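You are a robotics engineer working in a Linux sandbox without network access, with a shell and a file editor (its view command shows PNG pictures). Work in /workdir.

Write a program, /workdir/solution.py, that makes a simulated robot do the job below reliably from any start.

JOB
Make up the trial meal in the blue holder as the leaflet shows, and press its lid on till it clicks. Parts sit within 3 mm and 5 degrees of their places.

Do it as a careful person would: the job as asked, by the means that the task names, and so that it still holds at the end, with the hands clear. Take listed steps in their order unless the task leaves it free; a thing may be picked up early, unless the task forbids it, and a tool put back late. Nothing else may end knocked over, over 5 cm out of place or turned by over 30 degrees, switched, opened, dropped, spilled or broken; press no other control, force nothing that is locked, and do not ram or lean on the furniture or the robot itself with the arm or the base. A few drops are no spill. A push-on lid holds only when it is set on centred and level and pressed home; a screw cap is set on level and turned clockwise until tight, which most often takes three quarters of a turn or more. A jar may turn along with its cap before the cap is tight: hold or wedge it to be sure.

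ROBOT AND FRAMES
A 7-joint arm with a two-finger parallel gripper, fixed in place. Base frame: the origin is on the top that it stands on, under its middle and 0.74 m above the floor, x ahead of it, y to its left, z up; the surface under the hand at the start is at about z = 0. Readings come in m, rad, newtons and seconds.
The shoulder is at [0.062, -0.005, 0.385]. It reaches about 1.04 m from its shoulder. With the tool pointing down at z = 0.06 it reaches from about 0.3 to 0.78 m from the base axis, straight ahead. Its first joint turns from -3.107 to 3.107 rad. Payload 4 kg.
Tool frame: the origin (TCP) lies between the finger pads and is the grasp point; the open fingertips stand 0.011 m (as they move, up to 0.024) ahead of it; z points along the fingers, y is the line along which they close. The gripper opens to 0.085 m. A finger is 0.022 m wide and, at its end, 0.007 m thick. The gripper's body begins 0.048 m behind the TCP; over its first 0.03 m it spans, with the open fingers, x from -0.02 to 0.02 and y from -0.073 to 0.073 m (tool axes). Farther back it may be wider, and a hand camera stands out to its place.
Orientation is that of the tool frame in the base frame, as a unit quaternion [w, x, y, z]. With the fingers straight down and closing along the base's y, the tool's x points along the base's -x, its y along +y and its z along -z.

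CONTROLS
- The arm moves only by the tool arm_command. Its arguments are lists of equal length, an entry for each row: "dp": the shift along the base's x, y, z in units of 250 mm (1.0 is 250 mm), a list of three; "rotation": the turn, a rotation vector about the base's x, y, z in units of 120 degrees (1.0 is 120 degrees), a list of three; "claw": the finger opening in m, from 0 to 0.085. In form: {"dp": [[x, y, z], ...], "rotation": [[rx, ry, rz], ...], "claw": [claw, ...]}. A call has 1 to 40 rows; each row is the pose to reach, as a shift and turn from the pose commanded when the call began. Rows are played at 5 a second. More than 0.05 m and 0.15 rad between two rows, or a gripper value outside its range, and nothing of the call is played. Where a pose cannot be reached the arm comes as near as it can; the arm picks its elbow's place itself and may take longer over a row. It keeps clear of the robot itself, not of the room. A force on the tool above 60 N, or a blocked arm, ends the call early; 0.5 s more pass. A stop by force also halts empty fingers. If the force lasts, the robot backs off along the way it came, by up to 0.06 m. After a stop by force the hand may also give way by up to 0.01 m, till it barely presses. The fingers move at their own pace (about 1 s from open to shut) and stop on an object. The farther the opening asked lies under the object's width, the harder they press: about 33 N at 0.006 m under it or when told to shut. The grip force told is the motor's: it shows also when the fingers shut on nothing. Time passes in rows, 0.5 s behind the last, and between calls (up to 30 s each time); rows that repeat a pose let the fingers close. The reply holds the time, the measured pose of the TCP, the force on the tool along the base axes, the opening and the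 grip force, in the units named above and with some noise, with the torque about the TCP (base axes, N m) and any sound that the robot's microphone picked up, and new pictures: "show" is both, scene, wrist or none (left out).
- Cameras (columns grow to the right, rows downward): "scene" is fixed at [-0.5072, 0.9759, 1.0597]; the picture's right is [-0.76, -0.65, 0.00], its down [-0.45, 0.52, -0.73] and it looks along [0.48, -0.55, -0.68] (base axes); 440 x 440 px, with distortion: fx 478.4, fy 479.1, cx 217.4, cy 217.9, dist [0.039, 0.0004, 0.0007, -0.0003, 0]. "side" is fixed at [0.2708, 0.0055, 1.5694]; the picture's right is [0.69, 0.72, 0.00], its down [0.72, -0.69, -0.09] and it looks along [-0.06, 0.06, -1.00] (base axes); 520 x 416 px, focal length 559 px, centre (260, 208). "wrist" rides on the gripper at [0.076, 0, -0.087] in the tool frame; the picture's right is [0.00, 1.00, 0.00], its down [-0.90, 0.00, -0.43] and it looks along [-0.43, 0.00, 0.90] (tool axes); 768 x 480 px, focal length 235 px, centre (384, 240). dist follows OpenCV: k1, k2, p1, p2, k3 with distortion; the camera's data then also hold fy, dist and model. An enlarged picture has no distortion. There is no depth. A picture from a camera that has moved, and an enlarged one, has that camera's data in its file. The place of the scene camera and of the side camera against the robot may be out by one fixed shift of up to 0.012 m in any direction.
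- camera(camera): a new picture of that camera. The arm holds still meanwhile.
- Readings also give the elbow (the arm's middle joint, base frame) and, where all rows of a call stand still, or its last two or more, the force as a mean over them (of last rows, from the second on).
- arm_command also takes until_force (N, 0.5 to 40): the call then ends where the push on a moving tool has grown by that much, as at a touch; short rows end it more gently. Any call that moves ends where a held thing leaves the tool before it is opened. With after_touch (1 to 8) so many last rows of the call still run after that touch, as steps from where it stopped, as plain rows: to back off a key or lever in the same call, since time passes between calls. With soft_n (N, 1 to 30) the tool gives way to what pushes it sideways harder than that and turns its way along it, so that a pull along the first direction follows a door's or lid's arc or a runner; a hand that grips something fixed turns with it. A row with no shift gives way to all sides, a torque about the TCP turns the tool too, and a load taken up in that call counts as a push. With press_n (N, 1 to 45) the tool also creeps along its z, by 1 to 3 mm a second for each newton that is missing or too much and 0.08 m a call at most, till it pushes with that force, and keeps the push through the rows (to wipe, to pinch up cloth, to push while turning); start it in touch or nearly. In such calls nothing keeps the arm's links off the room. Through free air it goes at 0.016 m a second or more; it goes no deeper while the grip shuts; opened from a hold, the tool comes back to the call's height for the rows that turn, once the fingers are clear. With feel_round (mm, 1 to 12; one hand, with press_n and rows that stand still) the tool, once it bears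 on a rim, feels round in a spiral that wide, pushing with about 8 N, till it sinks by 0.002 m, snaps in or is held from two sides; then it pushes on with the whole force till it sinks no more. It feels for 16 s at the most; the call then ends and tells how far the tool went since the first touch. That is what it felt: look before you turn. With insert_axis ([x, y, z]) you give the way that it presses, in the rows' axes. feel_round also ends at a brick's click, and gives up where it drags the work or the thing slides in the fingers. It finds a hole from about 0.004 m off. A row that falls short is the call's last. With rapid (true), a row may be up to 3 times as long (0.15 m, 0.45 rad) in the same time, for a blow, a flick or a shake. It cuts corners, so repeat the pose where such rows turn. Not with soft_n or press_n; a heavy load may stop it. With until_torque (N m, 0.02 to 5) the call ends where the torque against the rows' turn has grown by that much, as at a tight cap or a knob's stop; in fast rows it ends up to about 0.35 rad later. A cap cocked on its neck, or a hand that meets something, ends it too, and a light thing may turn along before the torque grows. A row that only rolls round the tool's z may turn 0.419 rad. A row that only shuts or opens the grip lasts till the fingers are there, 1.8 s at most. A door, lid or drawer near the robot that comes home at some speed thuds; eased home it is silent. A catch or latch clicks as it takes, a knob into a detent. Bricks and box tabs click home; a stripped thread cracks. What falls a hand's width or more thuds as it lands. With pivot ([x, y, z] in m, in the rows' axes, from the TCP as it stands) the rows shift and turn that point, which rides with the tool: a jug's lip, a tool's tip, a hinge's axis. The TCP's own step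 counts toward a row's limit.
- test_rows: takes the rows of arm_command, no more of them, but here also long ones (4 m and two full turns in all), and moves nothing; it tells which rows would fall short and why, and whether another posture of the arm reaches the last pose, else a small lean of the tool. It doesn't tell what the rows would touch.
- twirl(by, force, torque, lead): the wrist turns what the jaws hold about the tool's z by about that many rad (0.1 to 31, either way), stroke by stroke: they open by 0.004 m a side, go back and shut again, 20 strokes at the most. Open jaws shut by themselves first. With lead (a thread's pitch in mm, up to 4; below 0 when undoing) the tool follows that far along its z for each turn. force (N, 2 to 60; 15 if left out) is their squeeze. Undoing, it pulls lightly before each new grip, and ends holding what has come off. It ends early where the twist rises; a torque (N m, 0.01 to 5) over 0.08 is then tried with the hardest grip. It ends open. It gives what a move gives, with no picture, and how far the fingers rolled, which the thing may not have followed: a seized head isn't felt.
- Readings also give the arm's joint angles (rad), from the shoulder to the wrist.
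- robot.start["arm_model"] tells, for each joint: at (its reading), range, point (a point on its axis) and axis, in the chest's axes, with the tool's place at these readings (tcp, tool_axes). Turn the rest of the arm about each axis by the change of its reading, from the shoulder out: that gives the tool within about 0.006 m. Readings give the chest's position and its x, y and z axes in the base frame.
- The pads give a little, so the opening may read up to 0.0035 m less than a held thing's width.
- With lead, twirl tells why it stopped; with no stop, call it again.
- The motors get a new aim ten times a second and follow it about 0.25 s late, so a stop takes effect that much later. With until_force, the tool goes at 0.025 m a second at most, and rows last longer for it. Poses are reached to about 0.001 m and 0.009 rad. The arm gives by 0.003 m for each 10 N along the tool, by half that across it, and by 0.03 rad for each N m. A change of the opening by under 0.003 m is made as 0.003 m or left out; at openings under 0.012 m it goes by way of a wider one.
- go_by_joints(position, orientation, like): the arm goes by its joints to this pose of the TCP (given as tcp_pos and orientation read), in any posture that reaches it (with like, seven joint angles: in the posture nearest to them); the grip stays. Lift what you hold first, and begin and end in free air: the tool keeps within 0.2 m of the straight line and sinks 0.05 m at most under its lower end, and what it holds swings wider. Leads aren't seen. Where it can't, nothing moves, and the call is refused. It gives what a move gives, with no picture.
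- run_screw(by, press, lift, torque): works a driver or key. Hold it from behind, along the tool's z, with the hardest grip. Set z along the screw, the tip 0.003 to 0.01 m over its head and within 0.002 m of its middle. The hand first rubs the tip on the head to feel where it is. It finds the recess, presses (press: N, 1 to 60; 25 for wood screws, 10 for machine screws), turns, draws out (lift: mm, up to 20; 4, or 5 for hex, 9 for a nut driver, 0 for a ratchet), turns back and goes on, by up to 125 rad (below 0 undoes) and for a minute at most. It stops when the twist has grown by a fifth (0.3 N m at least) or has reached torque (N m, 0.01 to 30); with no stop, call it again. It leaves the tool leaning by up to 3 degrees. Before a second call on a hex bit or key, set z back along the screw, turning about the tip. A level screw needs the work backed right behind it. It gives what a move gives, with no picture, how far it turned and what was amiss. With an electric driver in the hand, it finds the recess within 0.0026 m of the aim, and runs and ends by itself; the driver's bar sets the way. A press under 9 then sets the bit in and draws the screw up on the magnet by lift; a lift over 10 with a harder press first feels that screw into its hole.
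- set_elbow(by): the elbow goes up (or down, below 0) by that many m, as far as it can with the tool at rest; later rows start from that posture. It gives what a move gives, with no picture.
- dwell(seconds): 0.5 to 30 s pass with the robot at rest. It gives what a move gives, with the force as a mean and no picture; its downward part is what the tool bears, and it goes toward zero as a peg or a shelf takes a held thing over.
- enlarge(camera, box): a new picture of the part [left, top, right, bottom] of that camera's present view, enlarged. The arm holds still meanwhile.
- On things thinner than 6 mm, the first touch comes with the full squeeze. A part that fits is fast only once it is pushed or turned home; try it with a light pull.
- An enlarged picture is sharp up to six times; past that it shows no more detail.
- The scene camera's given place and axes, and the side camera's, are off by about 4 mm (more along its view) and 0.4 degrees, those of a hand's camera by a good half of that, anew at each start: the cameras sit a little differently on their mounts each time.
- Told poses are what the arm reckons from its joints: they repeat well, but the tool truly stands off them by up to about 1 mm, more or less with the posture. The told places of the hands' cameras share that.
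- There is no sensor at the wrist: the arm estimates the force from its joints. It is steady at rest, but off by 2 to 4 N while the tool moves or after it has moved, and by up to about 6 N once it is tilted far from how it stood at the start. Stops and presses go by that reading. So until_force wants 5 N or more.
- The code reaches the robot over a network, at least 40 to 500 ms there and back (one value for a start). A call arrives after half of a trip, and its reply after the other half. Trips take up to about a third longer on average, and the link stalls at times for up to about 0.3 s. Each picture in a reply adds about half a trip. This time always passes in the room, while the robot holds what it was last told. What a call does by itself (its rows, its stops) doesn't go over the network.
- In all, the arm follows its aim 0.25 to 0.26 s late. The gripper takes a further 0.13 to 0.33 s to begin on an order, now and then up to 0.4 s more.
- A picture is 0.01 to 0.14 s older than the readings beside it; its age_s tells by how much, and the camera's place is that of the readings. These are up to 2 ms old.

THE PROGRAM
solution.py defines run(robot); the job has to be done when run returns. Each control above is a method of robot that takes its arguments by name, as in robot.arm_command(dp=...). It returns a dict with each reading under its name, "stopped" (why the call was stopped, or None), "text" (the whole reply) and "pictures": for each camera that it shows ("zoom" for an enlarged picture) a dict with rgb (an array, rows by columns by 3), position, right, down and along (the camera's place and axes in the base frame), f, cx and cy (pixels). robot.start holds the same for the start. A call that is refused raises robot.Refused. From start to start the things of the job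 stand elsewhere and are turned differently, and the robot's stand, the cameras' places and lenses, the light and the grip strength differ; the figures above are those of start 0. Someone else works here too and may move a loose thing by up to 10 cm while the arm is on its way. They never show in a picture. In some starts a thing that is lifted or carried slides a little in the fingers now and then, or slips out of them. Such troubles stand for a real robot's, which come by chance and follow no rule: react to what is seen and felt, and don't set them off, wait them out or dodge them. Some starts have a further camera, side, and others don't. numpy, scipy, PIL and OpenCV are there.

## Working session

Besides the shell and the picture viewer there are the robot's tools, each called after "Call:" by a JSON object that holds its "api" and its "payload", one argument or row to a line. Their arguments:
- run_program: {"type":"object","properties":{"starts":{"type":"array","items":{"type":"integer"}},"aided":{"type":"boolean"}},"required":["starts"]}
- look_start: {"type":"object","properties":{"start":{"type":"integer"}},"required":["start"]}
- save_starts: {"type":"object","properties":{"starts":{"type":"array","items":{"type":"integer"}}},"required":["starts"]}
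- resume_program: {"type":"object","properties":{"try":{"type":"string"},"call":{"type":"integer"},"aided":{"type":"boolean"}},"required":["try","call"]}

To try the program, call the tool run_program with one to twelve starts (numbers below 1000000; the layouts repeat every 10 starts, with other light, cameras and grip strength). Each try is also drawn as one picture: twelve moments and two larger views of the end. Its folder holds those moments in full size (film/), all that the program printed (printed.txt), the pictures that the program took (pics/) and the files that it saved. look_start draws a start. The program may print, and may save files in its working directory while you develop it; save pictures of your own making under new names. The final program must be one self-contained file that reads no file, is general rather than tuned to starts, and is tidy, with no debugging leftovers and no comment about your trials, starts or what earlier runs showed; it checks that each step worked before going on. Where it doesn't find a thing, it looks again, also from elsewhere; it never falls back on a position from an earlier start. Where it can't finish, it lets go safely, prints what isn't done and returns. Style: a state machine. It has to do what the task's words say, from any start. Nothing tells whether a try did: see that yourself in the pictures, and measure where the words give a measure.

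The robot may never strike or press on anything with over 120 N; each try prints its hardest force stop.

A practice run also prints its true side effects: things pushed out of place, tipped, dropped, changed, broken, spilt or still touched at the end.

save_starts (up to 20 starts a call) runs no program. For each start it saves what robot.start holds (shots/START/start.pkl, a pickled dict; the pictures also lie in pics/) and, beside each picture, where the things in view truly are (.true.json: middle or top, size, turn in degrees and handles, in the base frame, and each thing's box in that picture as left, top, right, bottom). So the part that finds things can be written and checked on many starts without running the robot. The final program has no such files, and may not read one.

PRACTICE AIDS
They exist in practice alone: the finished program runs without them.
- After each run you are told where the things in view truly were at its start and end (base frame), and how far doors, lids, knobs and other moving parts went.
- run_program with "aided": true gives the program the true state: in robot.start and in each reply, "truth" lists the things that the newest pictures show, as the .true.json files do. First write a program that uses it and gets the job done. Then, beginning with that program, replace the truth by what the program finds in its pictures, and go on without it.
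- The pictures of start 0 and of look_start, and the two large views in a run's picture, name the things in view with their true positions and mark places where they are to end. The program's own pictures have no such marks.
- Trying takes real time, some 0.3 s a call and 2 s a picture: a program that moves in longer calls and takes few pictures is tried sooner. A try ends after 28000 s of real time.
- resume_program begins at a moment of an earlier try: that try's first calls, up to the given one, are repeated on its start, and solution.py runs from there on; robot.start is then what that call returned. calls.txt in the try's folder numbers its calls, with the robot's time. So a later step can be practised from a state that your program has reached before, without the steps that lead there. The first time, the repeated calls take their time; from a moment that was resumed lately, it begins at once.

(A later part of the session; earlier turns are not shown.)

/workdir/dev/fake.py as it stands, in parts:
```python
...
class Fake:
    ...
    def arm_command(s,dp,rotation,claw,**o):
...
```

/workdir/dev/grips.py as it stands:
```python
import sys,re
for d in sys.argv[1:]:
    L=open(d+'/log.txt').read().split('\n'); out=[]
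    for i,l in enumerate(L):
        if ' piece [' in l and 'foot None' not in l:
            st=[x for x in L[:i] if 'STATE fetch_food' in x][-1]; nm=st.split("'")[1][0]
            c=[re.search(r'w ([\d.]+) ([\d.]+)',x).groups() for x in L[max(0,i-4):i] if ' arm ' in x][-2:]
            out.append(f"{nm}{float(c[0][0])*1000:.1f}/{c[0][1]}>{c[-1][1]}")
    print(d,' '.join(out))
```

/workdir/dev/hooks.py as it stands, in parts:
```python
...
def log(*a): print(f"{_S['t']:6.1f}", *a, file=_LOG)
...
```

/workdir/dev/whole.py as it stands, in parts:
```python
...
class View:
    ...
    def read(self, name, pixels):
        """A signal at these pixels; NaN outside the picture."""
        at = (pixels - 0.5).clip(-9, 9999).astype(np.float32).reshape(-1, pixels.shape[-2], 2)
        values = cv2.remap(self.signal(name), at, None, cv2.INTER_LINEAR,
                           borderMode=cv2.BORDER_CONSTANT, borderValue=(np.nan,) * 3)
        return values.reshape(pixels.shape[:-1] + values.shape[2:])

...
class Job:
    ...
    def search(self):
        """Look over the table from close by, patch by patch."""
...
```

View /workdir/runs/021_start42/film.png

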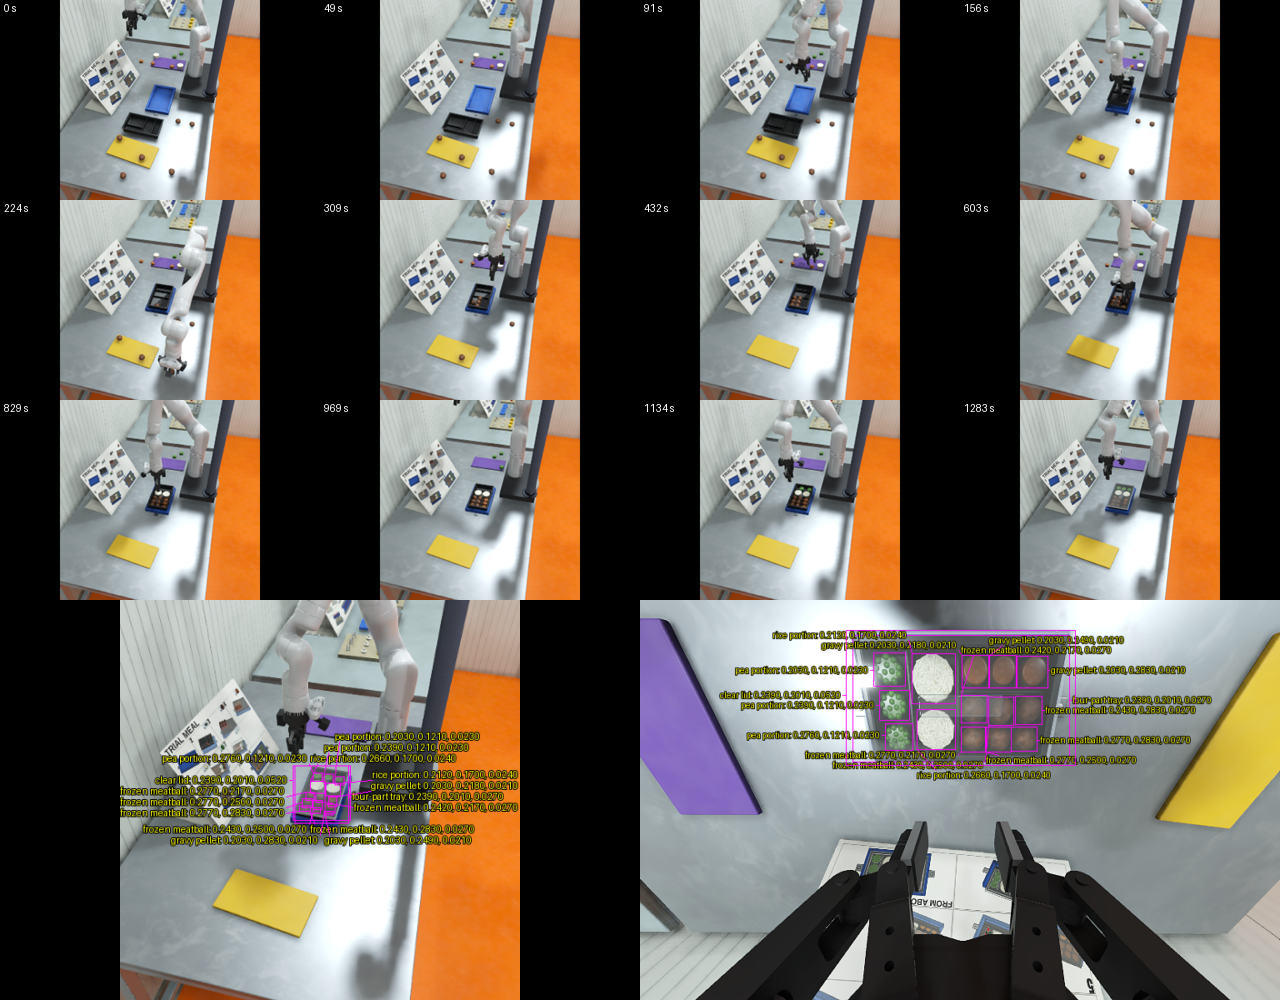

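```bash
cd /workdir; dmesg 2>/dev/null | tail -5; awk '$1>=1030' runs/021_start42/log.txt | sed 's/ q \[[^]]*\]//' | grep -v "PIC\|STATE insp\| tray \| inside" | awk '/STATE|#/' | grep -n "STATE\|until\|press_n\|arm 3 " | cut -c1-190; printf 'def run(robot):\n    robot.dwell(seconds=0.5)\n' > solution.py
```

```text
1:1031.6   #492 arm 6 {'until_force': 6.0} [0.1729, -0.1578, 0.0446] w 0.0472 0.1 F [-0.9, -0.9, 2.1]   
2:1034.2   #493 arm 3  [0.1728, -0.1577, 0.0451] w 0.0392 0.6 F [-0.8, -1.0, 1.9] stopped in row 3: the held thing left the tool; the commanded pose is   
3:1035.5   #494 arm 3  [0.1728, -0.1577, 0.0451] w 0.03 0.1 F [-0.8, -0.9, 2.0]   
4:1037.0   #495 arm 3  [0.1726, -0.1574, 0.0454] w 0.0288 8.5 F [-0.8, -0.9, 2.5]   
6:1038.9 STATE place_food ('pea portion', array([ 0.1696, -0.1523,  0.01  ]))
12:1052.0   #503 arm 10 {'until_force': 6.0} [0.2221, 0.1268, 0.0479] w 0.0288 7.6 F [-2.9, -1.2, 1.3]   
13:1053.7   #504 arm 3  [0.2221, 0.1268, 0.0481] w 0.034 0.1 F [-2.9, -1.2, 1.4]   
16:1060.2 STATE nudge ('pea portion', array([0.2199, 0.122 , 0.012 ]))
17:1062.7   #508 arm 3  [0.3062, 0.2008, 0.1839] w 0.0 27.9 F [-2.4, -0.5, 0.4]   
27:1082.4   #518 arm 5 {'until_force': 6.0} [0.2526, 0.1268, 0.0509] w 0.0 28.3 F [-1.9, 1.6, 1.4]   
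29:1087.2   #520 arm 13 {'until_force': 8.0} [0.2339, 0.1263, 0.0466] w 0.0 27.7 F [-0.6, 0.3, 2.2]   
31:1090.2   #522 arm 3  [0.2356, 0.1266, 0.0546] w 0.0 28.3 F [-1.8, -1.5, 1.6]   
34:1096.2 STATE fetch_food ('pea portion', array([ 0.2557, -0.2864,  0.    ]))
40:1112.2   #533 arm 6 {'until_force': 6.0} [0.2544, -0.2939, 0.0347] w 0.0468 0.1 F [-2.0, 0.3, 1.5]   
41:1114.2   #534 arm 3  [0.2544, -0.2939, 0.0352] w 0.0316 3.9 F [-1.8, 0.4, 2.3]   
43:1116.0 STATE place_food ('pea portion', array([ 0.251 , -0.2879,  0.    ]))
47:1127.1   #540 arm 10 {'until_force': 6.0} [0.2556, 0.1282, 0.0479] w 0.0316 3.7 F [-2.5, 0.6, -0.1]   
48:1128.4   #541 arm 3  [0.2555, 0.128, 0.048] w 0.0349 0.0 F [-2.5, 0.6, -0.1]   
51:1134.3 STATE nudge ('pea portion', array([0.2551, 0.1222, 0.012 ]))
52:1137.4   #545 arm 3  [0.306, 0.2019, 0.1841] w 0.0853 0.0 F [-0.4, -2.1, 0.9]   
56:1147.5   #549 arm 5 {'until_force': 6.0} [0.2799, 0.123, 0.038] w 0.0853 0.0 F [-2.5, -0.4, 1.8]   
58:1152.9   #551 arm 16 {'until_force': 8.0} [0.3031, 0.1218, 0.034] w 0.0853 0.1 F [-1.9, 0.0, 2.2]   
60:1155.9   #553 arm 3  [0.3016, 0.1216, 0.0415] w 0.0853 0.0 F [-2.5, 0.3, 1.5]   
63:1161.7 STATE fetch_food ('pea portion', array([ 0.208 , -0.3462,  0.    ]))
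68:1179.1   #563 arm 6 {'until_force': 6.0} [0.2107, -0.3523, 0.0366] w 0.0472 0.0 F [-0.5, -0.8, 1.3]   
69:1181.0   #564 arm 3  [0.2107, -0.3521, 0.0366] w 0.0312 3.2 F [-0.6, -0.7, 1.6]   
71:1182.9 STATE place_food ('pea portion', array([ 0.2069, -0.3464,  0.    ]))
73:1190.7   #568 arm 7 {'until_force': 6.0} [0.2415, 0.1267, 0.0619] w 0.0312 2.6 F [-1.2, 0.3, 1.4]   
74:1192.0   #569 arm 3  [0.2418, 0.1267, 0.0621] w 0.0349 0.0 F [-1.0, -0.1, 1.5]   
77:1198.2 STATE fetch_lid 
80:1207.1   #577 arm 3  [0.2638, -0.0867, 0.2097] w 0.0461 0.0 F [-1.5, 0.8, 0.8]   
82:1214.3   #579 arm 12 {'until_force': 6.0} [0.3033, -0.038, 0.0361] w 0.0461 0.1 F [-0.9, -1.5, 2.3]   
83:1216.4   #580 arm 3  [0.3033, -0.038, 0.0364] w 0.022 37.4 F [-0.9, -1.7, 2.3]   
85:1218.5 STATE press_lid 
97:1237.0   #594 arm 6 {'until_force': 6.0} [0.2401, 0.2116, 0.0824] w 0.022 37.0 F [-0.3, -0.3, 1.9] stopped in row 5: the force on the tool changed by as much as was aske  
98:1254.3   #595 arm 10 {'press_n': 20, 'feel_round': 4, 'insert_axis': [0, 0, -1]} [0.2394, 0.2106, 0.0809] w 0.022 37.1 F [-1.3, 1.4, 10.6]   
106:1266.3   #604 arm 6 {'until_force': 6.0} [0.2396, 0.2115, 0.0815] w 0.022 36.8 F [0.0, -1.3, 1.7] stopped in row 5: the force on the tool changed by as much as was aske  
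107:1274.9   #605 arm 10 {'press_n': 25, 'feel_round': 4, 'insert_axis': [0, 0, -1]} [0.2387, 0.2123, 0.0796] w 0.022 36.9 F [-1.9, -1.0, 2.6] stopped in row 10: it sank and bears again, or 
108:1276.2   #606 arm 3  [0.2387, 0.2135, 0.0809] w 0.0448 0.0 F [-2.2, -0.4, 2.3]   
110:1277.7 STATE check_lid 
112:1281.6 STATE finish 
113:1283.3   #610 arm 3  [0.3149, 0.2019, 0.2029] w 0.0448 0.1 F [0.0, -0.8, 0.4]   
```

Call:
{"api": "resume_program", "payload": {
  "try": "021_start42",
  "call": 457
}}

```text
start 42: the program ran to its end; ended at 960 s after 1 calls; force stops 0; side effects: none; picture: runs/022_start42/film.png
truly, at the start (base frame, m): four-part tray middle [0.286, 0.447, 0.019], turned 178.0 degrees; frozen meatball middle [0.231, 0.649, 0.025], turned 173.0 degrees; frozen meatball middle [0.016, 0.365, 0.015], turned 79.0 degrees; frozen meatball middle [0.292, 0.761, 0.015], turned 179.0 degrees; frozen meatball middle [0.385, 0.564, 0.025], turned -144.0 degrees; frozen meatball middle [0.069, 0.685, 0.015], turned -170.0 degrees; frozen meatball middle [0.098, 0.362, 0.015], turned -135.0 degrees; gravy pellet middle [0.391, -0.15, 0.02], turned 131.0 degrees; gravy pellet middle [0.242, -0.145, 0.02], turned 177.0 degrees; gravy pellet middle [0.49, -0.17, 0.01], turned 18.0 degrees; rice portion middle [0.39, -0.252, 0.022], turned -135.0 degrees; rice portion middle [0.182, -0.162, 0.022], turned -23.0 degrees; pea portion middle [0.206, -0.347, 0.011], turned 173.0 degrees; pea portion middle [0.066, -0.181, 0.011], turned 144.0 degrees; pea portion middle [0.251, -0.289, 0.011], turned 35.0 degrees; clear lid middle [0.292, -0.039, 0.013], turned -3.0 degrees
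truly, at the end (base frame, m): four-part tray middle [0.24, 0.2, 0.027], turned -90.0 degrees; frozen meatball middle [0.278, 0.249, 0.027], turned 103.0 degrees; frozen meatball middle [0.278, 0.216, 0.027], turned -9.0 degrees; frozen meatball middle [0.243, 0.283, 0.027], turned -165.0 degrees; frozen meatball middle [0.244, 0.249, 0.027], turned -145.0 degrees; frozen meatball middle [0.243, 0.216, 0.027], turned 148.0 degrees; frozen meatball middle [0.278, 0.283, 0.027], turned 141.0 degrees; gravy pellet middle [0.204, 0.248, 0.022], turned 159.0 degrees; gravy pellet middle [0.204, 0.283, 0.022], turned -134.0 degrees; gravy pellet middle [0.204, 0.217, 0.022], turned 46.0 degrees; rice portion middle [0.267, 0.17, 0.024], turned -71.0 degrees; rice portion middle [0.213, 0.17, 0.024], turned 50.0 degrees; pea portion middle [0.206, -0.347, 0.011], turned 173.0 degrees; pea portion middle [0.169, -0.153, 0.021], turned 176.0 degrees; pea portion middle [0.251, -0.289, 0.011], turned 35.0 degrees; clear lid middle [0.292, -0.039, 0.013], turned -3.0 degrees
```

Call:
{"api": "resume_program", "payload": {
  "try": "021_start42",
  "call": 506
}}

```text
start 42: the program ran to its end; ended at 1061 s after 1 calls; force stops 0; side effects: meal peas broken; picture: runs/023_start42/film.png
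truly, at the start (base frame, m): four-part tray middle [0.286, 0.447, 0.019], turned 178.0 degrees; frozen meatball middle [0.231, 0.649, 0.025], turned 173.0 degrees; frozen meatball middle [0.016, 0.365, 0.015], turned 79.0 degrees; frozen meatball middle [0.292, 0.761, 0.015], turned 179.0 degrees; frozen meatball middle [0.385, 0.564, 0.025], turned -144.0 degrees; frozen meatball middle [0.069, 0.685, 0.015], turned -170.0 degrees; frozen meatball middle [0.098, 0.362, 0.015], turned -135.0 degrees; gravy pellet middle [0.391, -0.15, 0.02], turned 131.0 degrees; gravy pellet middle [0.242, -0.145, 0.02], turned 177.0 degrees; gravy pellet middle [0.49, -0.17, 0.01], turned 18.0 degrees; rice portion middle [0.39, -0.252, 0.022], turned -135.0 degrees; rice portion middle [0.182, -0.162, 0.022], turned -23.0 degrees; pea portion middle [0.206, -0.347, 0.011], turned 173.0 degrees; pea portion middle [0.066, -0.181, 0.011], turned 144.0 degrees; pea portion middle [0.251, -0.289, 0.011], turned 35.0 degrees; clear lid middle [0.292, -0.039, 0.013], turned -3.0 degrees
truly, at the end (base frame, m): four-part tray middle [0.24, 0.2, 0.027], turned -90.0 degrees; frozen meatball middle [0.278, 0.249, 0.027], turned 103.0 degrees; frozen meatball middle [0.278, 0.216, 0.027], turned -9.0 degrees; frozen meatball middle [0.243, 0.283, 0.027], turned -165.0 degrees; frozen meatball middle [0.244, 0.249, 0.027], turned -145.0 degrees; frozen meatball middle [0.243, 0.216, 0.027], turned 148.0 degrees; frozen meatball middle [0.278, 0.283, 0.027], turned 141.0 degrees; gravy pellet middle [0.204, 0.248, 0.022], turned 159.0 degrees; gravy pellet middle [0.204, 0.283, 0.022], turned -134.0 degrees; gravy pellet middle [0.204, 0.217, 0.022], turned 46.0 degrees; rice portion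 middle [0.267, 0.17, 0.024], turned -71.0 degrees; rice portion middle [0.213, 0.17, 0.024], turned 50.0 degrees; pea portion middle [0.206, -0.347, 0.011], turned 173.0 degrees; pea portion middle [0.22, 0.121, 0.023], turned -52.0 degrees; pea portion middle [0.251, -0.289, 0.011], turned 35.0 degrees; clear lid middle [0.292, -0.039, 0.013], turned -3.0 degrees
```

Call:
{"api": "resume_program", "payload": {
  "try": "021_start42",
  "call": 494
}}

```text
start 42: the program ran to its end; ended at 1037 s after 1 calls; force stops 0; side effects: meal peas broken; meal peas is still touched; picture: runs/024_start42/film.png
truly, at the start (base frame, m): four-part tray middle [0.286, 0.447, 0.019], turned 178.0 degrees; frozen meatball middle [0.231, 0.649, 0.025], turned 173.0 degrees; frozen meatball middle [0.016, 0.365, 0.015], turned 79.0 degrees; frozen meatball middle [0.292, 0.761, 0.015], turned 179.0 degrees; frozen meatball middle [0.385, 0.564, 0.025], turned -144.0 degrees; frozen meatball middle [0.069, 0.685, 0.015], turned -170.0 degrees; frozen meatball middle [0.098, 0.362, 0.015], turned -135.0 degrees; gravy pellet middle [0.391, -0.15, 0.02], turned 131.0 degrees; gravy pellet middle [0.242, -0.145, 0.02], turned 177.0 degrees; gravy pellet middle [0.49, -0.17, 0.01], turned 18.0 degrees; rice portion middle [0.39, -0.252, 0.022], turned -135.0 degrees; rice portion middle [0.182, -0.162, 0.022], turned -23.0 degrees; pea portion middle [0.206, -0.347, 0.011], turned 173.0 degrees; pea portion middle [0.066, -0.181, 0.011], turned 144.0 degrees; pea portion middle [0.251, -0.289, 0.011], turned 35.0 degrees; clear lid middle [0.292, -0.039, 0.013], turned -3.0 degrees
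truly, at the end (base frame, m): four-part tray middle [0.24, 0.2, 0.027], turned -90.0 degrees; frozen meatball middle [0.278, 0.249, 0.027], turned 103.0 degrees; frozen meatball middle [0.278, 0.216, 0.027], turned -9.0 degrees; frozen meatball middle [0.243, 0.283, 0.027], turned -165.0 degrees; frozen meatball middle [0.244, 0.249, 0.027], turned -145.0 degrees; frozen meatball middle [0.243, 0.216, 0.027], turned 148.0 degrees; frozen meatball middle [0.278, 0.283, 0.027], turned 141.0 degrees; gravy pellet middle [0.204, 0.248, 0.022], turned 159.0 degrees; gravy pellet middle [0.204, 0.283, 0.022], turned -134.0 degrees; gravy pellet middle [0.204, 0.217, 0.022], turned 46.0 degrees; rice portion middle [0.267, 0.17, 0.024], turned -71.0 degrees; rice portion middle [0.213, 0.17, 0.024], turned 50.0 degrees; pea portion middle [0.17, -0.153, 0.021], turned 176.0 degrees; clear lid middle [0.292, -0.039, 0.013], turned -3.0 degrees; vegetable board middle [0.277, -0.195, 0.005], turned -90.0 degrees
```

```bash
cd /workdir; python3 dev/grips.py runs/01[3-6]_* runs/021_* | sed 's#runs/##' | awk '{s=$1; for(i=2;i<=NF;i++) if($i ~ /^[prg]/) s=s" "$i; print s}'
```

```text
Traceback (most recent call last):
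  File "/workdir/dev/grips.py", line 8, in <module>
    out.append(f"{nm}{float(c[0][0])*1000:.1f}/{c[0][1]}>{c[-1][1]}")
                            ~^^^
IndexError: list index out of range
```

Call:
{"api": "resume_program", "payload": {
  "try": "021_start42",
  "call": 492
}}

```text
start 42: the program ran to its end; ended at 1033 s after 1 calls; force stops 0; side effects: none; picture: runs/025_start42/film.png
truly, at the start (base frame, m): four-part tray middle [0.286, 0.447, 0.019], turned 178.0 degrees; frozen meatball middle [0.231, 0.649, 0.025], turned 173.0 degrees; frozen meatball middle [0.016, 0.365, 0.015], turned 79.0 degrees; frozen meatball middle [0.292, 0.761, 0.015], turned 179.0 degrees; frozen meatball middle [0.385, 0.564, 0.025], turned -144.0 degrees; frozen meatball middle [0.069, 0.685, 0.015], turned -170.0 degrees; frozen meatball middle [0.098, 0.362, 0.015], turned -135.0 degrees; gravy pellet middle [0.391, -0.15, 0.02], turned 131.0 degrees; gravy pellet middle [0.242, -0.145, 0.02], turned 177.0 degrees; gravy pellet middle [0.49, -0.17, 0.01], turned 18.0 degrees; rice portion middle [0.39, -0.252, 0.022], turned -135.0 degrees; rice portion middle [0.182, -0.162, 0.022], turned -23.0 degrees; pea portion middle [0.206, -0.347, 0.011], turned 173.0 degrees; pea portion middle [0.066, -0.181, 0.011], turned 144.0 degrees; pea portion middle [0.251, -0.289, 0.011], turned 35.0 degrees; clear lid middle [0.292, -0.039, 0.013], turned -3.0 degrees
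truly, at the end (base frame, m): four-part tray middle [0.24, 0.2, 0.027], turned -90.0 degrees; frozen meatball middle [0.278, 0.249, 0.027], turned 103.0 degrees; frozen meatball middle [0.278, 0.216, 0.027], turned -9.0 degrees; frozen meatball middle [0.243, 0.283, 0.027], turned -165.0 degrees; frozen meatball middle [0.244, 0.249, 0.027], turned -145.0 degrees; frozen meatball middle [0.243, 0.216, 0.027], turned 148.0 degrees; frozen meatball middle [0.278, 0.283, 0.027], turned 141.0 degrees; gravy pellet middle [0.204, 0.248, 0.022], turned 159.0 degrees; gravy pellet middle [0.204, 0.283, 0.022], turned -134.0 degrees; gravy pellet middle [0.204, 0.217, 0.022], turned 46.0 degrees; rice portion middle [0.267, 0.17, 0.024], turned -71.0 degrees; rice portion middle [0.213, 0.17, 0.024], turned 50.0 degrees; pea portion middle [0.169, -0.153, 0.021], turned 176.0 degrees; clear lid middle [0.292, -0.039, 0.013], turned -3.0 degrees; vegetable board middle [0.277, -0.195, 0.005], turned -90.0 degrees
```

```bash
cd /workdir; for d in runs/01[3-6]_* runs/021_*; do python3 dev/grips.py $d 2>/dev/null; done | sed 's#runs/##' | awk '{s=$1; for(i=2;i<=NF;i++) if($i ~ /^[prg]/) s=s" "$i; print s}'; echo; grep -h -B1 -A2 "arm 3 .*left the tool" runs/021_*/log.txt | sed 's/ q \[[^]]*\]//' | cut -c1-125
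```

```text
014_start30 g46.0/0.1>5.4 g45.6/0.0>5.7 g46.0/0.0>5.6 r62.8/0.0>4.0 p47.2/0.1>5.5 p47.2/0.1>6.5 p47.6/0.0>6.7
014_start31 g45.9/0.1>7.4 g46.5/0.0>5.1 g45.9/0.1>7.3 r63.6/0.0>4.4 r63.6/0.0>3.9 r62.7/0.0>4.9 p46.8/0.0>6.3 p47.6/0.1>8.5 p47.3/0.0>6.5
015_start32 g46.9/0.2>5.1 g45.9/0.0>6.7 g46.2/0.1>5.6 r63.2/0.1>0.1 r47.6/0.9>4.9 r53.7/0.1>2.1 r63.2/0.1>0.1 r63.2/0.0>0.0
015_start35
015_start36
015_start37
015_start38
015_start39 g46.0/0.1>6.3 g45.5/0.1>4.4 g46.0/0.0>7.0 r45.5/5.7>3.7 r63.6/0.1>2.9 p47.3/0.0>4.6 r62.7/0.1>0.1
016_start40 g27.5/3.9>3.9 g27.3/1.4>1.5 g27.5/2.8>2.8 r45.1/5.4>5.9 r40.5/3.3>0.2 r40.5/1.3>0.0 r44.0/2.3>0.1 r44.4/2.9>0.1 r45.5/7.4>7.3 r44.9/5.8>5.3 p31.2/3.5>2.9 p31.7/3.8>4.0 p31.7/3.2>3.2
016_start41 g27.5/3.6>3.2 g27.5/3.5>0.1 g27.5/4.1>3.2 g27.5/3.7>2.8 g27.3/3.5>2.3 r45.2/4.8>4.6 r44.7/5.3>5.1 r45.2/3.9>0.1 r44.7/7.8>7.5 r45.5/4.8>4.8 p31.6/4.5>5.0 p30.7/3.6>3.6 p31.3/4.4>4.5
021_start42 g27.2/6.2>5.0 g26.0/2.2>1.8 g27.2/4.2>3.6 g25.2/8.3>7.6 r45.2/3.7>4.7 r45.6/4.4>4.9 p30.8/5.5>6.0 p31.2/6.6>6.6 p28.8/8.5>7.8 p31.6/3.9>4.1 p31.2/3.2>2.3
021_start43 p31.9/1.8>1.6
021_start44
021_start45 g27.6/4.1>4.0 g26.7/3.3>3.4 g27.6/3.0>3.5 r44.4/6.3>5.8 r45.3/4.6>4.6 p31.5/5.4>5.2 p31.5/4.7>4.7 p31.5/4.8>4.6
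021_start46 g27.5/3.3>3.6 g27.5/2.8>3.0 g27.5/3.0>3.3 r42.3/6.5>7.5 r42.0/8.6>8.4 r45.6/4.8>4.7 r44.9/6.7>6.9 p30.8/3.1>3.1 p31.3/3.4>3.3 p31.3/6.1>5.7
021_start47 g27.7/2.3>2.2 g27.7/3.4>3.7 g25.7/7.4>7.9 g27.1/3.4>3.3 r45.2/3.8>3.4 r45.2/5.0>5.3 p31.4/4.3>4.4 p31.7/3.4>3.7 p31.7/3.4>3.0 p31.7/4.2>3.7
021_start48
021_start49 g27.6/3.2>2.6 g27.6/2.5>1.7 g27.2/2.7>3.3 r45.2/4.8>4.5 r45.2/3.9>4.3 p31.2/5.2>5.5 p31.6/4.2>4.5 p31.2/4.8>4.8
021_start50 g26.0/8.6>8.4 g27.2/3.4>2.7 g27.6/1.4>1.8 r45.2/6.6>6.1 r45.6/6.8>6.6 r42.8/5.5>5.9 p30.8/6.3>6.5 p31.2/5.9>6.1 p31.2/5.5>5.5
021_start51 g27.6/3.3>3.4 g28.0/3.0>2.8 g27.2/6.6>6.0 g26.5/9.1>8.4 r44.8/5.7>5.4 r45.2/5.7>6.5 p31.6/4.3>2.9 p31.2/3.1>2.8 p31.2/3.7>3.9

 490.9   #217 arm 5 {'until_force': 6.0} [0.392, -0.1488, 0.045] w 0.0461 0.0 F [-1.6, -0.5, 1.3]   
 493.2   #218 arm 3  [0.392, -0.1487, 0.0453] w 0.0288 1.2 F [-1.5, -0.5, 1.3] stopped in row 3: the held thing left the tool
 494.6   #219 arm 3  [0.392, -0.1487, 0.0453] w 0.026 2.2 F [-1.5, -0.5, 1.2]   
 496.4   #220 arm 6  [0.3917, -0.1488, 0.0934] w 0.026 1.8 F [-0.3, 0.6, 0.0]   
--
1031.6   #492 arm 6 {'until_force': 6.0} [0.1729, -0.1578, 0.0446] w 0.0472 0.1 F [-0.9, -0.9, 2.1]   
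1034.2   #493 arm 3  [0.1728, -0.1577, 0.0451] w 0.0392 0.6 F [-0.8, -1.0, 1.9] stopped in row 3: the held thing left the too
1035.5   #494 arm 3  [0.1728, -0.1577, 0.0451] w 0.03 0.1 F [-0.8, -0.9, 2.0]   
1037.0   #495 arm 3  [0.1726, -0.1574, 0.0454] w 0.0288 8.5 F [-0.8, -0.9, 2.5]   
--
1017.6   #389 arm 6 {'until_force': 6.0} [-0.0157, -0.3113, 0.038] w 0.0627 0.2 F [-1.0, -0.9, 1.4]   
1020.5   #390 arm 3  [-0.0157, -0.311, 0.0378] w 0.0529 1.4 F [-1.2, -0.2, 0.8] stopped in row 3: the held thing left the too
1021.8   #391 arm 3  [-0.0157, -0.3111, 0.038] w 0.044 1.0 F [-1.5, -0.3, 0.2]   
1024.0   #392 arm 3  [-0.0157, -0.3112, 0.0383] w 0.0423 6.5 F [-1.5, -0.3, 0.7]   
--
 853.7   #265 arm 5 {'until_force': 6.0} [0.1732, -0.3751, 0.0442] w 0.0459 0.0 F [0.5, -0.9, 0.2]   
 856.2   #266 arm 3  [0.1732, -0.3753, 0.0446] w 0.0353 0.0 F [0.5, -1.0, 0.2] stopped in row 3: the held thing left the tool
 857.7   #267 arm 3  [0.1733, -0.3754, 0.0446] w 0.0267 0.9 F [0.5, -1.1, 0.1]   
 859.6   #268 arm 3  [0.1733, -0.3754, 0.0446] w 0.0257 7.4 F [0.5, -1.2, 0.5]   
--
 548.2   #227 arm 5 {'until_force': 6.0} [0.3134, -0.138, 0.0416] w 0.046 0.0 F [0.1, 3.0, 0.3]   
 550.6   #228 arm 3  [0.3135, -0.1381, 0.042] w 0.0356 0.0 F [0.1, 3.0, 0.4] stopped in row 3: the held thing left the tool; 
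 552.0   #229 arm 3  [0.3135, -0.1381, 0.0421] w 0.0272 0.9 F [1.1, 2.4, 0.8]   
 554.3   #230 arm 3  [0.3136, -0.138, 0.042] w 0.026 8.6 F [1.1, 2.5, 0.9]   
--
 645.5   #272 arm 5 {'until_force': 6.0} [0.4725, -0.1364, 0.0351] w 0.046 0.0 F [2.0, 2.3, 0.1]   
 647.7   #273 arm 3  [0.4723, -0.1363, 0.0349] w 0.0352 0.8 F [1.9, 2.4, 0.0] stopped in row 3: the held thing left the tool;
 649.1   #274 arm 3  [0.4723, -0.1363, 0.0349] w 0.0276 1.4 F [1.8, 2.5, 0.0]   
 651.2   #275 arm 6  [0.4722, -0.136, 0.0929] w 0.0276 1.8 F [0.1, 1.3, -0.9]   
--
 723.3   #311 arm 6 {'until_force': 6.0} [0.0572, -0.2053, 0.0368] w 0.0632 0.1 F [0.5, 1.4, -1.4]   
 725.8   #312 arm 3  [0.0574, -0.2054, 0.0377] w 0.0456 5.3 F [-0.1, 1.4, -0.5] stopped in row 3: the held thing left the too
 727.2   #313 arm 3  [0.0574, -0.2054, 0.0378] w 0.0452 6.6 F [0.0, 1.5, -0.7]   
 729.3   #314 arm 6  [0.0572, -0.2052, 0.0956] w 0.0452 6.1 F [2.1, 2.5, -2.6]   
--
 799.8   #345 arm 6 {'until_force': 6.0} [0.379, 0.2, 0.0381] w 0.0636 0.0 F [-0.3, 3.8, -0.1]   
 802.3   #346 arm 3  [0.3789, 0.1998, 0.0389] w 0.0528 0.7 F [0.7, 2.9, 1.1] stopped in row 3: the held thing left the tool; 
 803.7   #347 arm 3  [0.3789, 0.1998, 0.0389] w 0.044 0.8 F [0.8, 2.8, 0.9]   
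 806.2   #348 arm 3  [0.3789, 0.1998, 0.0392] w 0.0428 5.5 F [0.7, 2.9, 1.2]   
```

```bash
cd /workdir; cat > solution.py <<'EOF'
import numpy as np
def run(robot):
    out = open('log.txt', 'w', buffering=1)
    def show(tag, o): print(tag, o.get('time_s'), o.get('gripper_width'), o.get('grip_force'), (o.get('stopped') or '')[:50], file=out)
    def cmd(claw, n=3, tiny=0.0):
        o = robot.arm_command(dp=[[0, 0, tiny]] * n, rotation=[[0, 0, 0]] * n, claw=[claw] * n); show(f'cmd {claw:.4f} x{n}', o); return o
    def poll(n):
        for _ in range(n):
            o = robot.test_rows(dp=[[0, 0, 0]], rotation=[[0, 0, 0]], claw=[0.03]); show('  poll', o)
    o = robot.test_rows(dp=[[0, 0, 0]], rotation=[[0, 0, 0]], claw=[0.03]); print(list(o), file=out)
    o = robot.enlarge(camera='wrist', box=[300, 200, 468, 330]); print(list(o), file=out)
    s = 1
    for k in range(14):
        cmd(0.0300, 1, 0.002 * s); s = -s
        for _ in range(4): show('  dwell', robot.dwell(seconds=0.5))
        cmd(0.0470)
EOF
```

```text
(no output)
```

Call:
{"api": "resume_program", "payload": {
  "try": "021_start42",
  "call": 492
}}

```text
start 42: the program ran to its end; ended at 1145 s after 86 calls; force stops 0; side effects: none; picture: runs/026_start42/film.png
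truly, at the start (base frame, m): four-part tray middle [0.286, 0.447, 0.019], turned 178.0 degrees; frozen meatball middle [0.231, 0.649, 0.025], turned 173.0 degrees; frozen meatball middle [0.016, 0.365, 0.015], turned 79.0 degrees; frozen meatball middle [0.292, 0.761, 0.015], turned 179.0 degrees; frozen meatball middle [0.385, 0.564, 0.025], turned -144.0 degrees; frozen meatball middle [0.069, 0.685, 0.015], turned -170.0 degrees; frozen meatball middle [0.098, 0.362, 0.015], turned -135.0 degrees; gravy pellet middle [0.391, -0.15, 0.02], turned 131.0 degrees; gravy pellet middle [0.242, -0.145, 0.02], turned 177.0 degrees; gravy pellet middle [0.49, -0.17, 0.01], turned 18.0 degrees; rice portion middle [0.39, -0.252, 0.022], turned -135.0 degrees; rice portion middle [0.182, -0.162, 0.022], turned -23.0 degrees; pea portion middle [0.206, -0.347, 0.011], turned 173.0 degrees; pea portion middle [0.066, -0.181, 0.011], turned 144.0 degrees; pea portion middle [0.251, -0.289, 0.011], turned 35.0 degrees; clear lid middle [0.292, -0.039, 0.013], turned -3.0 degrees
truly, at the end (base frame, m): four-part tray middle [0.24, 0.2, 0.027], turned -90.0 degrees; frozen meatball middle [0.278, 0.249, 0.027], turned 103.0 degrees; frozen meatball middle [0.278, 0.216, 0.027], turned -9.0 degrees; frozen meatball middle [0.243, 0.283, 0.027], turned -165.0 degrees; frozen meatball middle [0.244, 0.249, 0.027], turned -145.0 degrees; frozen meatball middle [0.243, 0.216, 0.027], turned 148.0 degrees; frozen meatball middle [0.278, 0.283, 0.027], turned 141.0 degrees; gravy pellet middle [0.204, 0.248, 0.022], turned 159.0 degrees; gravy pellet middle [0.204, 0.283, 0.022], turned -134.0 degrees; gravy pellet middle [0.204, 0.217, 0.022], turned 46.0 degrees; rice portion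 middle [0.267, 0.17, 0.024], turned -71.0 degrees; rice portion middle [0.213, 0.17, 0.024], turned 50.0 degrees; pea portion middle [0.17, -0.153, 0.021], turned 176.0 degrees; pea portion middle [0.251, -0.289, 0.011], turned 35.0 degrees; clear lid middle [0.292, -0.039, 0.013], turned -3.0 degrees; vegetable board middle [0.277, -0.195, 0.005], turned -90.0 degrees
```

```bash
cd /workdir; head -2 runs/026_start42/log.txt; tail -n +3 runs/026_start42/log.txt | awk '/cmd 0.03/{printf "\n%s %s/%s %s |", $4, $5, $6, $7} /dwell/{printf " %s: %s/%s", $2, $3, $4} /cmd 0.047/{printf " | open %s", $5}'; echo; grep -n "^49[0-5] " runs/021_start42/calls.txt
```

```text
['stopped', 'text', 'every row is in reach', 'pictures']
['stopped', 'text', '3.69 times; it has an f, cx and cy of its own', 'pictures']

1033.9 0.0304/19.2  | 1035.1: 0.0304/0.1 1036.3: 0.0304/0.0 1037.5: 0.0304/0.0 1038.7: 0.0304/0.0 | open 0.0476
1041.9 0.0304/0.1  | 1043.1: 0.0304/0.1 1044.3: 0.0304/0.1 1045.6: 0.0304/0.0 1046.8: 0.0304/0.0 | open 0.0476
1050.0 0.0304/0.1  | 1051.2: 0.0304/0.0 1052.4: 0.0304/0.1 1053.6: 0.0304/0.1 1054.8: 0.0304/0.0 | open 0.0476
1057.8 0.0304/0.1  | 1059.0: 0.0304/0.1 1060.2: 0.0304/0.1 1061.4: 0.0304/0.0 1062.6: 0.0304/0.1 | open 0.0476
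1066.0 0.0304/0.1  | 1067.2: 0.0304/0.1 1068.4: 0.0304/0.0 1069.6: 0.0304/0.1 1070.8: 0.0304/0.0 | open 0.0476
1074.3 0.0304/0.0  | 1075.5: 0.0304/0.1 1076.7: 0.0304/0.1 1077.9: 0.0304/0.2 1079.0: 0.0304/0.1 | open 0.0476
1082.5 0.0304/0.1  | 1083.7: 0.0304/0.1 1084.8: 0.0304/0.0 1086.0: 0.0304/0.1 1087.3: 0.0304/0.0 | open 0.0476
1090.7 0.0304/0.1  | 1091.9: 0.0304/0.0 1093.1: 0.0304/0.0 1094.3: 0.0304/0.1 1095.5: 0.0304/0.0 | open 0.0476
1098.7 0.0304/0.1  | 1099.9: 0.0304/0.1 1101.1: 0.0304/0.1 1102.3: 0.0304/0.0 1103.5: 0.0304/0.1 | open 0.0476
1106.7 0.0304/0.1  | 1107.9: 0.0304/0.0 1109.1: 0.0304/0.1 1110.3: 0.0304/0.1 1111.5: 0.0304/0.0 | open 0.0476
1114.5 0.0304/0.1  | 1115.7: 0.0304/0.0 1117.0: 0.0304/0.1 1118.2: 0.0304/0.0 1119.4: 0.0304/0.0 | open 0.0476
1122.4 0.0304/0.1  | 1123.6: 0.0304/0.1 1124.8: 0.0304/0.1 1126.0: 0.0304/0.1 1127.2: 0.0304/0.0 | open 0.0476
1130.2 0.0304/0.0  | 1131.4: 0.0304/0.0 1132.6: 0.0304/0.0 1134.1: 0.0304/0.1 1135.3: 0.0304/0.0 | open 0.0476
1138.3 0.0304/0.0  | 1139.6: 0.0304/0.0 1140.8: 0.0304/0.0 1142.0: 0.0304/0.1 1143.2: 0.0304/0.1 | open 0.0476
490:490 1027.1 s enlarge
491:491 1029.7 s arm_command
492:492 1031.6 s arm_command
493:493 1034.2 s arm_command
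494:494 1035.5 s arm_command
495:495 1037.0 s arm_command
```

```bash
cd /workdir; cat > dev/a9.py <<'EOF'
import sys,re,glob
W={'m':(30.0,9.0),'g':(28.3,4.3),'r':(45.3,4.3),'p':(31.9,4.3)}
rows=[]
for d in sorted(glob.glob('runs/016_*')+glob.glob('runs/021_*')):
    L=open(d+'/log.txt').read().split('\n'); k=4500; food=None; state=''
    for i,l in enumerate(L):
        m=re.search(r"STATE (\w+) (?:\('(\w))?",l)
        if m: state=m.group(1); food=m.group(2) and ('m' if 'meat' in l else m.group(2))
        m=re.search(r' k (\d+) ',l)
        if m: k=int(m.group(1))
        if state=='fetch_food' and 'until_force' in l and ' arm 3 ' in L[i+1] and food!='m':
            depth=W[food][1]*(1/k+0.000145)*1000
            seq=[]
            for x in L[i+1:i+5]:
                if ' arm 3 ' not in x: break
                w,f=re.search(r'w ([\d.]+) ([\d.]+)',x).groups(); seq.append(f"{float(w)*1000:.1f}/{f}"+('!' if 'left' in x else ''))
            w0=float(re.search(r'w ([\d.]+)',l).group(1))*1000
            rows.append((food,round(depth,2),d[-2:],f"from+{w0-W[food][0]:.0f}",f"t{float(L[i+1].split()[0])-float(l.split()[0]):.1f}",' '.join(seq)))
for f in 'grp':
    print(f,W[f]); print('; '.join(f"{r[1]} s{r[2]} {r[5]}" for r in sorted(rows) if r[0]==f))
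EOF
python3 dev/a9.py; grep -h "grip" start0/*.txt 2>/dev/null | head -3
```

```text
g (28.3, 4.3)
1.69 s50 35.6/0.0! 27.2/0.9 26.0/8.6; 1.82 s50 27.2/3.4; 1.82 s50 35.2/0.8! 27.6/1.4; 1.97 s47 27.7/2.3; 1.97 s47 27.7/3.4; 1.97 s47 35.3/0.0! 26.7/0.9 25.7/7.4; 1.99 s46 27.5/3.0; 1.99 s46 27.5/3.3; 1.99 s46 27.5/2.8; 2.0 s47 27.1/3.4; 2.08 s40 27.5/2.8; 2.08 s40 27.5/3.9; 2.08 s40 35.2/1.2! 27.3/1.4; 2.18 s51 34.4/0.0 26.5/9.1; 2.19 s49 27.6/2.5; 2.19 s49 27.6/3.2; 2.19 s49 27.2/2.7; 2.3 s51 28.0/3.0; 2.3 s51 27.6/3.3; 2.33 s41 27.3/3.5; 2.33 s41 27.5/3.5; 2.33 s41 27.5/3.6; 2.33 s41 27.5/4.1; 2.33 s41 27.3/2.8! 27.5/3.7; 2.52 s42 27.2/4.2; 2.52 s42 26.5/0.7 25.2/8.3; 2.52 s42 28.8/1.2! 26.0/2.2; 2.52 s42 27.2/6.2; 2.95 s45 27.6/4.1; 2.99 s45 27.6/3.0; 2.99 s45 26.7/3.3; 3.5 s51 27.2/6.6
r (45.3, 4.3)
1.82 s50 45.6/6.8; 1.82 s50 45.6/5.3! 45.2/6.6; 1.88 s42 45.2/3.7; 1.88 s42 45.6/4.4; 1.95 s40 44.9/5.8; 1.95 s41 45.5/4.8; 1.96 s50 52.8/0.7! 44.0/0.8 42.8/5.5; 1.99 s46 44.0/0.7 42.0/8.6; 1.99 s46 52.9/1.4! 44.0/1.0 42.3/6.5; 1.99 s46 45.6/4.8; 2.0 s47 45.2/5.0; 2.0 s47 45.2/3.8; 2.08 s40 43.6/0.8 40.0/0.5! 40.0/0.1; 2.08 s40 44.0/2.3; 2.08 s40 45.5/7.4; 2.08 s40 42.9/0.1 40.5/1.3; 2.08 s40 44.4/2.9; 2.08 s40 43.1/0.0 40.5/3.3; 2.08 s40 45.1/5.4; 2.19 s49 45.2/4.8; 2.22 s51 45.2/5.7; 2.22 s51 44.8/5.7; 2.26 s41 45.2/3.9; 2.33 s41 45.2/4.8; 2.5 s49 45.2/3.9; 2.62 s41 44.7/5.3; 2.67 s45 45.3/4.6; 2.67 s46 44.9/6.7; 3.01 s41 44.7/7.8; 3.9 s45 44.4/6.3
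p (31.9, 4.3)
1.58 s43 31.9/1.8; 1.95 s40 31.7/3.2; 1.95 s40 31.7/3.8; 1.95 s40 31.2/3.5; 1.96 s42 31.2/3.2; 1.96 s42 31.6/3.9; 1.96 s42 39.2/0.6! 30.0/0.1 28.8/8.5; 2.0 s47 31.7/3.4; 2.0 s47 31.7/3.4; 2.0 s47 31.7/4.2; 2.0 s47 31.4/4.3; 2.08 s46 31.3/3.4; 2.08 s46 31.3/6.1; 2.08 s46 30.8/3.1; 2.22 s51 31.2/3.7; 2.22 s51 31.2/3.1; 2.22 s51 31.6/4.3; 2.55 s41 31.6/4.5; 2.55 s50 30.8/6.3; 2.55 s50 31.2/5.9; 2.55 s50 31.2/5.5; 2.75 s42 31.2/6.6; 2.75 s42 30.8/5.5; 2.75 s49 31.6/4.2; 2.77 s41 31.3/4.4; 2.77 s41 30.7/3.6; 2.79 s45 31.5/4.7; 2.81 s45 31.5/4.8; 3.12 s45 31.5/5.4; 3.13 s49 31.2/4.8; 3.27 s49 31.2/5.2
```

```bash
cd /workdir; cat > dev/e4.py <<'EOF'
import numpy as np
PLAN = [(0.047, 0.0285)] * 10 + [(0.047, 0.029)] * 10 + [(0.047, 0.028)] * 10 + [(0.047, 0.0295)] * 10 + [(0.047, 0.030)] * 10
def run(robot):
    out = open('log.txt', 'w', buffering=1); rng = np.random.default_rng(1)
    def cmd(claw, n=3):
        return robot.arm_command(dp=[[0, 0, 0]] * n, rotation=[[0, 0, 0]] * n, claw=[claw] * n)
    def s(o): return f"{o['gripper_width'] * 1000:.1f}/{o['grip_force']}" + ('!' if o['stopped'] else '')
    last = None
    for plan in PLAN:
        if plan != last: print('\n', plan, end=': ', file=out); last = plan
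        cmd(plan[0] + rng.uniform(-0.001, 0.001))
        for claw in plan[1:]: o = cmd(claw)
        print(s(o), s(cmd(plan[-1])), end=' | ', file=out)
    cmd(0.047)
EOF
cp dev/e4.py solution.py
```

```text
(no output)
```

Call:
{"api": "resume_program", "payload": {
  "try": "021_start42",
  "call": 492
}}

```text
start 42: the program ran to its end; ended at 1278 s after 151 calls; force stops 0; side effects: none; picture: runs/027_start42/film.png
truly, at the start (base frame, m): four-part tray middle [0.286, 0.447, 0.019], turned 178.0 degrees; frozen meatball middle [0.231, 0.649, 0.025], turned 173.0 degrees; frozen meatball middle [0.016, 0.365, 0.015], turned 79.0 degrees; frozen meatball middle [0.292, 0.761, 0.015], turned 179.0 degrees; frozen meatball middle [0.385, 0.564, 0.025], turned -144.0 degrees; frozen meatball middle [0.069, 0.685, 0.015], turned -170.0 degrees; frozen meatball middle [0.098, 0.362, 0.015], turned -135.0 degrees; gravy pellet middle [0.391, -0.15, 0.02], turned 131.0 degrees; gravy pellet middle [0.242, -0.145, 0.02], turned 177.0 degrees; gravy pellet middle [0.49, -0.17, 0.01], turned 18.0 degrees; rice portion middle [0.39, -0.252, 0.022], turned -135.0 degrees; rice portion middle [0.182, -0.162, 0.022], turned -23.0 degrees; pea portion middle [0.206, -0.347, 0.011], turned 173.0 degrees; pea portion middle [0.066, -0.181, 0.011], turned 144.0 degrees; pea portion middle [0.251, -0.289, 0.011], turned 35.0 degrees; clear lid middle [0.292, -0.039, 0.013], turned -3.0 degrees
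truly, at the end (base frame, m): four-part tray middle [0.24, 0.2, 0.027], turned -90.0 degrees; frozen meatball middle [0.278, 0.249, 0.027], turned 103.0 degrees; frozen meatball middle [0.278, 0.216, 0.027], turned -9.0 degrees; frozen meatball middle [0.243, 0.283, 0.027], turned -165.0 degrees; frozen meatball middle [0.244, 0.249, 0.027], turned -145.0 degrees; frozen meatball middle [0.243, 0.216, 0.027], turned 148.0 degrees; frozen meatball middle [0.278, 0.283, 0.027], turned 141.0 degrees; gravy pellet middle [0.204, 0.248, 0.022], turned 159.0 degrees; gravy pellet middle [0.204, 0.283, 0.022], turned -134.0 degrees; gravy pellet middle [0.204, 0.217, 0.022], turned 46.0 degrees; rice portion middle [0.267, 0.17, 0.024], turned -71.0 degrees; rice portion middle [0.213, 0.17, 0.024], turned 50.0 degrees; pea portion middle [0.169, -0.151, 0.021], turned 171.0 degrees; pea portion middle [0.251, -0.289, 0.011], turned 35.0 degrees; clear lid middle [0.292, -0.039, 0.013], turned -3.0 degrees; vegetable board middle [0.277, -0.195, 0.005], turned -90.0 degrees
```

```bash
cd /workdir; cat $(ls -d runs/* | tail -1)/log.txt
```

```text
 (0.047, 0.0285): 30.8/7.2 30.8/7.0 | 30.8/7.4 30.8/7.6 | 30.8/6.6 30.8/7.2 | 30.8/7.6 30.8/7.3 | 30.8/7.6 30.8/6.8 | 30.8/7.2 30.8/7.4 | 30.8/7.3 30.8/7.6 | 30.8/7.4 30.8/6.9 | 30.8/7.0 30.8/7.1 | 30.8/7.0 30.8/6.7 | 
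 (0.047, 0.029): 30.8/5.0 30.8/5.0 | 30.8/6.0 30.8/6.0 | 31.2/4.3 31.2/4.8 | 30.8/6.2 30.8/6.5 | 31.2/4.8 31.2/4.3 | 30.8/6.3 30.8/6.2 | 31.2/4.7 30.8/4.1 | 30.8/6.4 30.8/6.1 | 30.8/4.3 30.8/4.4 | 30.8/5.9 30.8/6.5 | 
 (0.047, 0.028): 30.8/6.5 30.8/6.6 | 30.4/7.7 30.4/7.5 | 30.4/7.1 30.4/7.0 | 30.4/7.2 30.4/7.1 | 30.4/6.7 30.4/7.3 | 30.4/7.0 30.4/7.3 | 30.4/7.8 30.4/7.7 | 30.4/7.0 30.4/7.3 | 30.4/7.1 30.4/7.2 | 30.4/7.5 30.4/7.1 | 
 (0.047, 0.0295): 33.2/0.9! 30.4/2.9 | 30.8/4.0 30.8/4.2 | 30.8/4.3 30.8/3.7 | 30.8/3.4 30.8/4.1 | 30.8/4.0 30.8/4.1 | 30.8/3.0 30.8/3.4 | 30.8/4.2 30.8/3.9 | 30.8/3.4 30.8/3.7 | 30.8/3.5 30.8/3.7 | 30.8/4.1 30.8/3.4 | 
 (0.047, 0.03): 30.8/3.7 30.8/3.2 | 30.8/3.3 30.8/3.8 | 30.8/3.2 30.8/3.1 | 30.8/3.7 30.8/3.2 | 30.8/4.0 30.8/3.5 | 30.8/3.9 30.8/3.7 | 30.8/3.3 30.8/3.8 | 30.8/3.5 30.8/3.5 | 30.8/3.4 30.8/3.9 | 30.8/4.1 30.8/3.3 | 
```

```bash
cd /workdir; cat > dev/e4.py <<'EOF'
import numpy as np
from scipy.spatial.transform import Rotation
KINDS = [('deep', None, 0.0030), ('two', 0.0022, 0.0019), ('one', None, 0.0019), ('light', None, 0.0011)]
def run(robot):
    out = open('log.txt', 'w', buffering=1); rng = np.random.default_rng(1)
    y = Rotation.from_quat(np.roll(robot.start['orientation'], -1)).as_matrix()[:, 1]
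    def cmd(claw, n=3, d=0.0):
        return robot.arm_command(dp=[(y * d / 0.25).tolist()] * n, rotation=[[0, 0, 0]] * n, claw=[claw] * n)
    def s(o): return f"{o['gripper_width'] * 1000:.1f}/{o['grip_force']}" + ('!' if o['stopped'] else '')
    width, side = 0.0319, 1
    for k in range(64):
        name, pre, depth = KINDS[k % 4]; wide = width + rng.uniform(0.014, 0.017)
        cmd(wide); side = -side if rng.random() < 0.8 else side; off = side * rng.uniform(0.0005, 0.002); cmd(wide, 3, off); robot.dwell(seconds=3)
        if pre: cmd(width + pre)
        a = cmd(width - depth); b = cmd(width - depth)
        print(f"{name} W{width * 1000:.1f} {s(a)} {s(b)}", end=' | ' if k % 4 < 3 else '\n', file=out)
        if b['grip_force'] < 1.0 and depth > 0.0015: width -= 0.001
        elif b['grip_force'] > 1.0: width = 0.5 * width + 0.5 * (b['gripper_width'] + 0.000145 * b['grip_force'])
    cmd(0.047)
EOF
cp dev/e4.py solution.py
```

```text
(no output)
```

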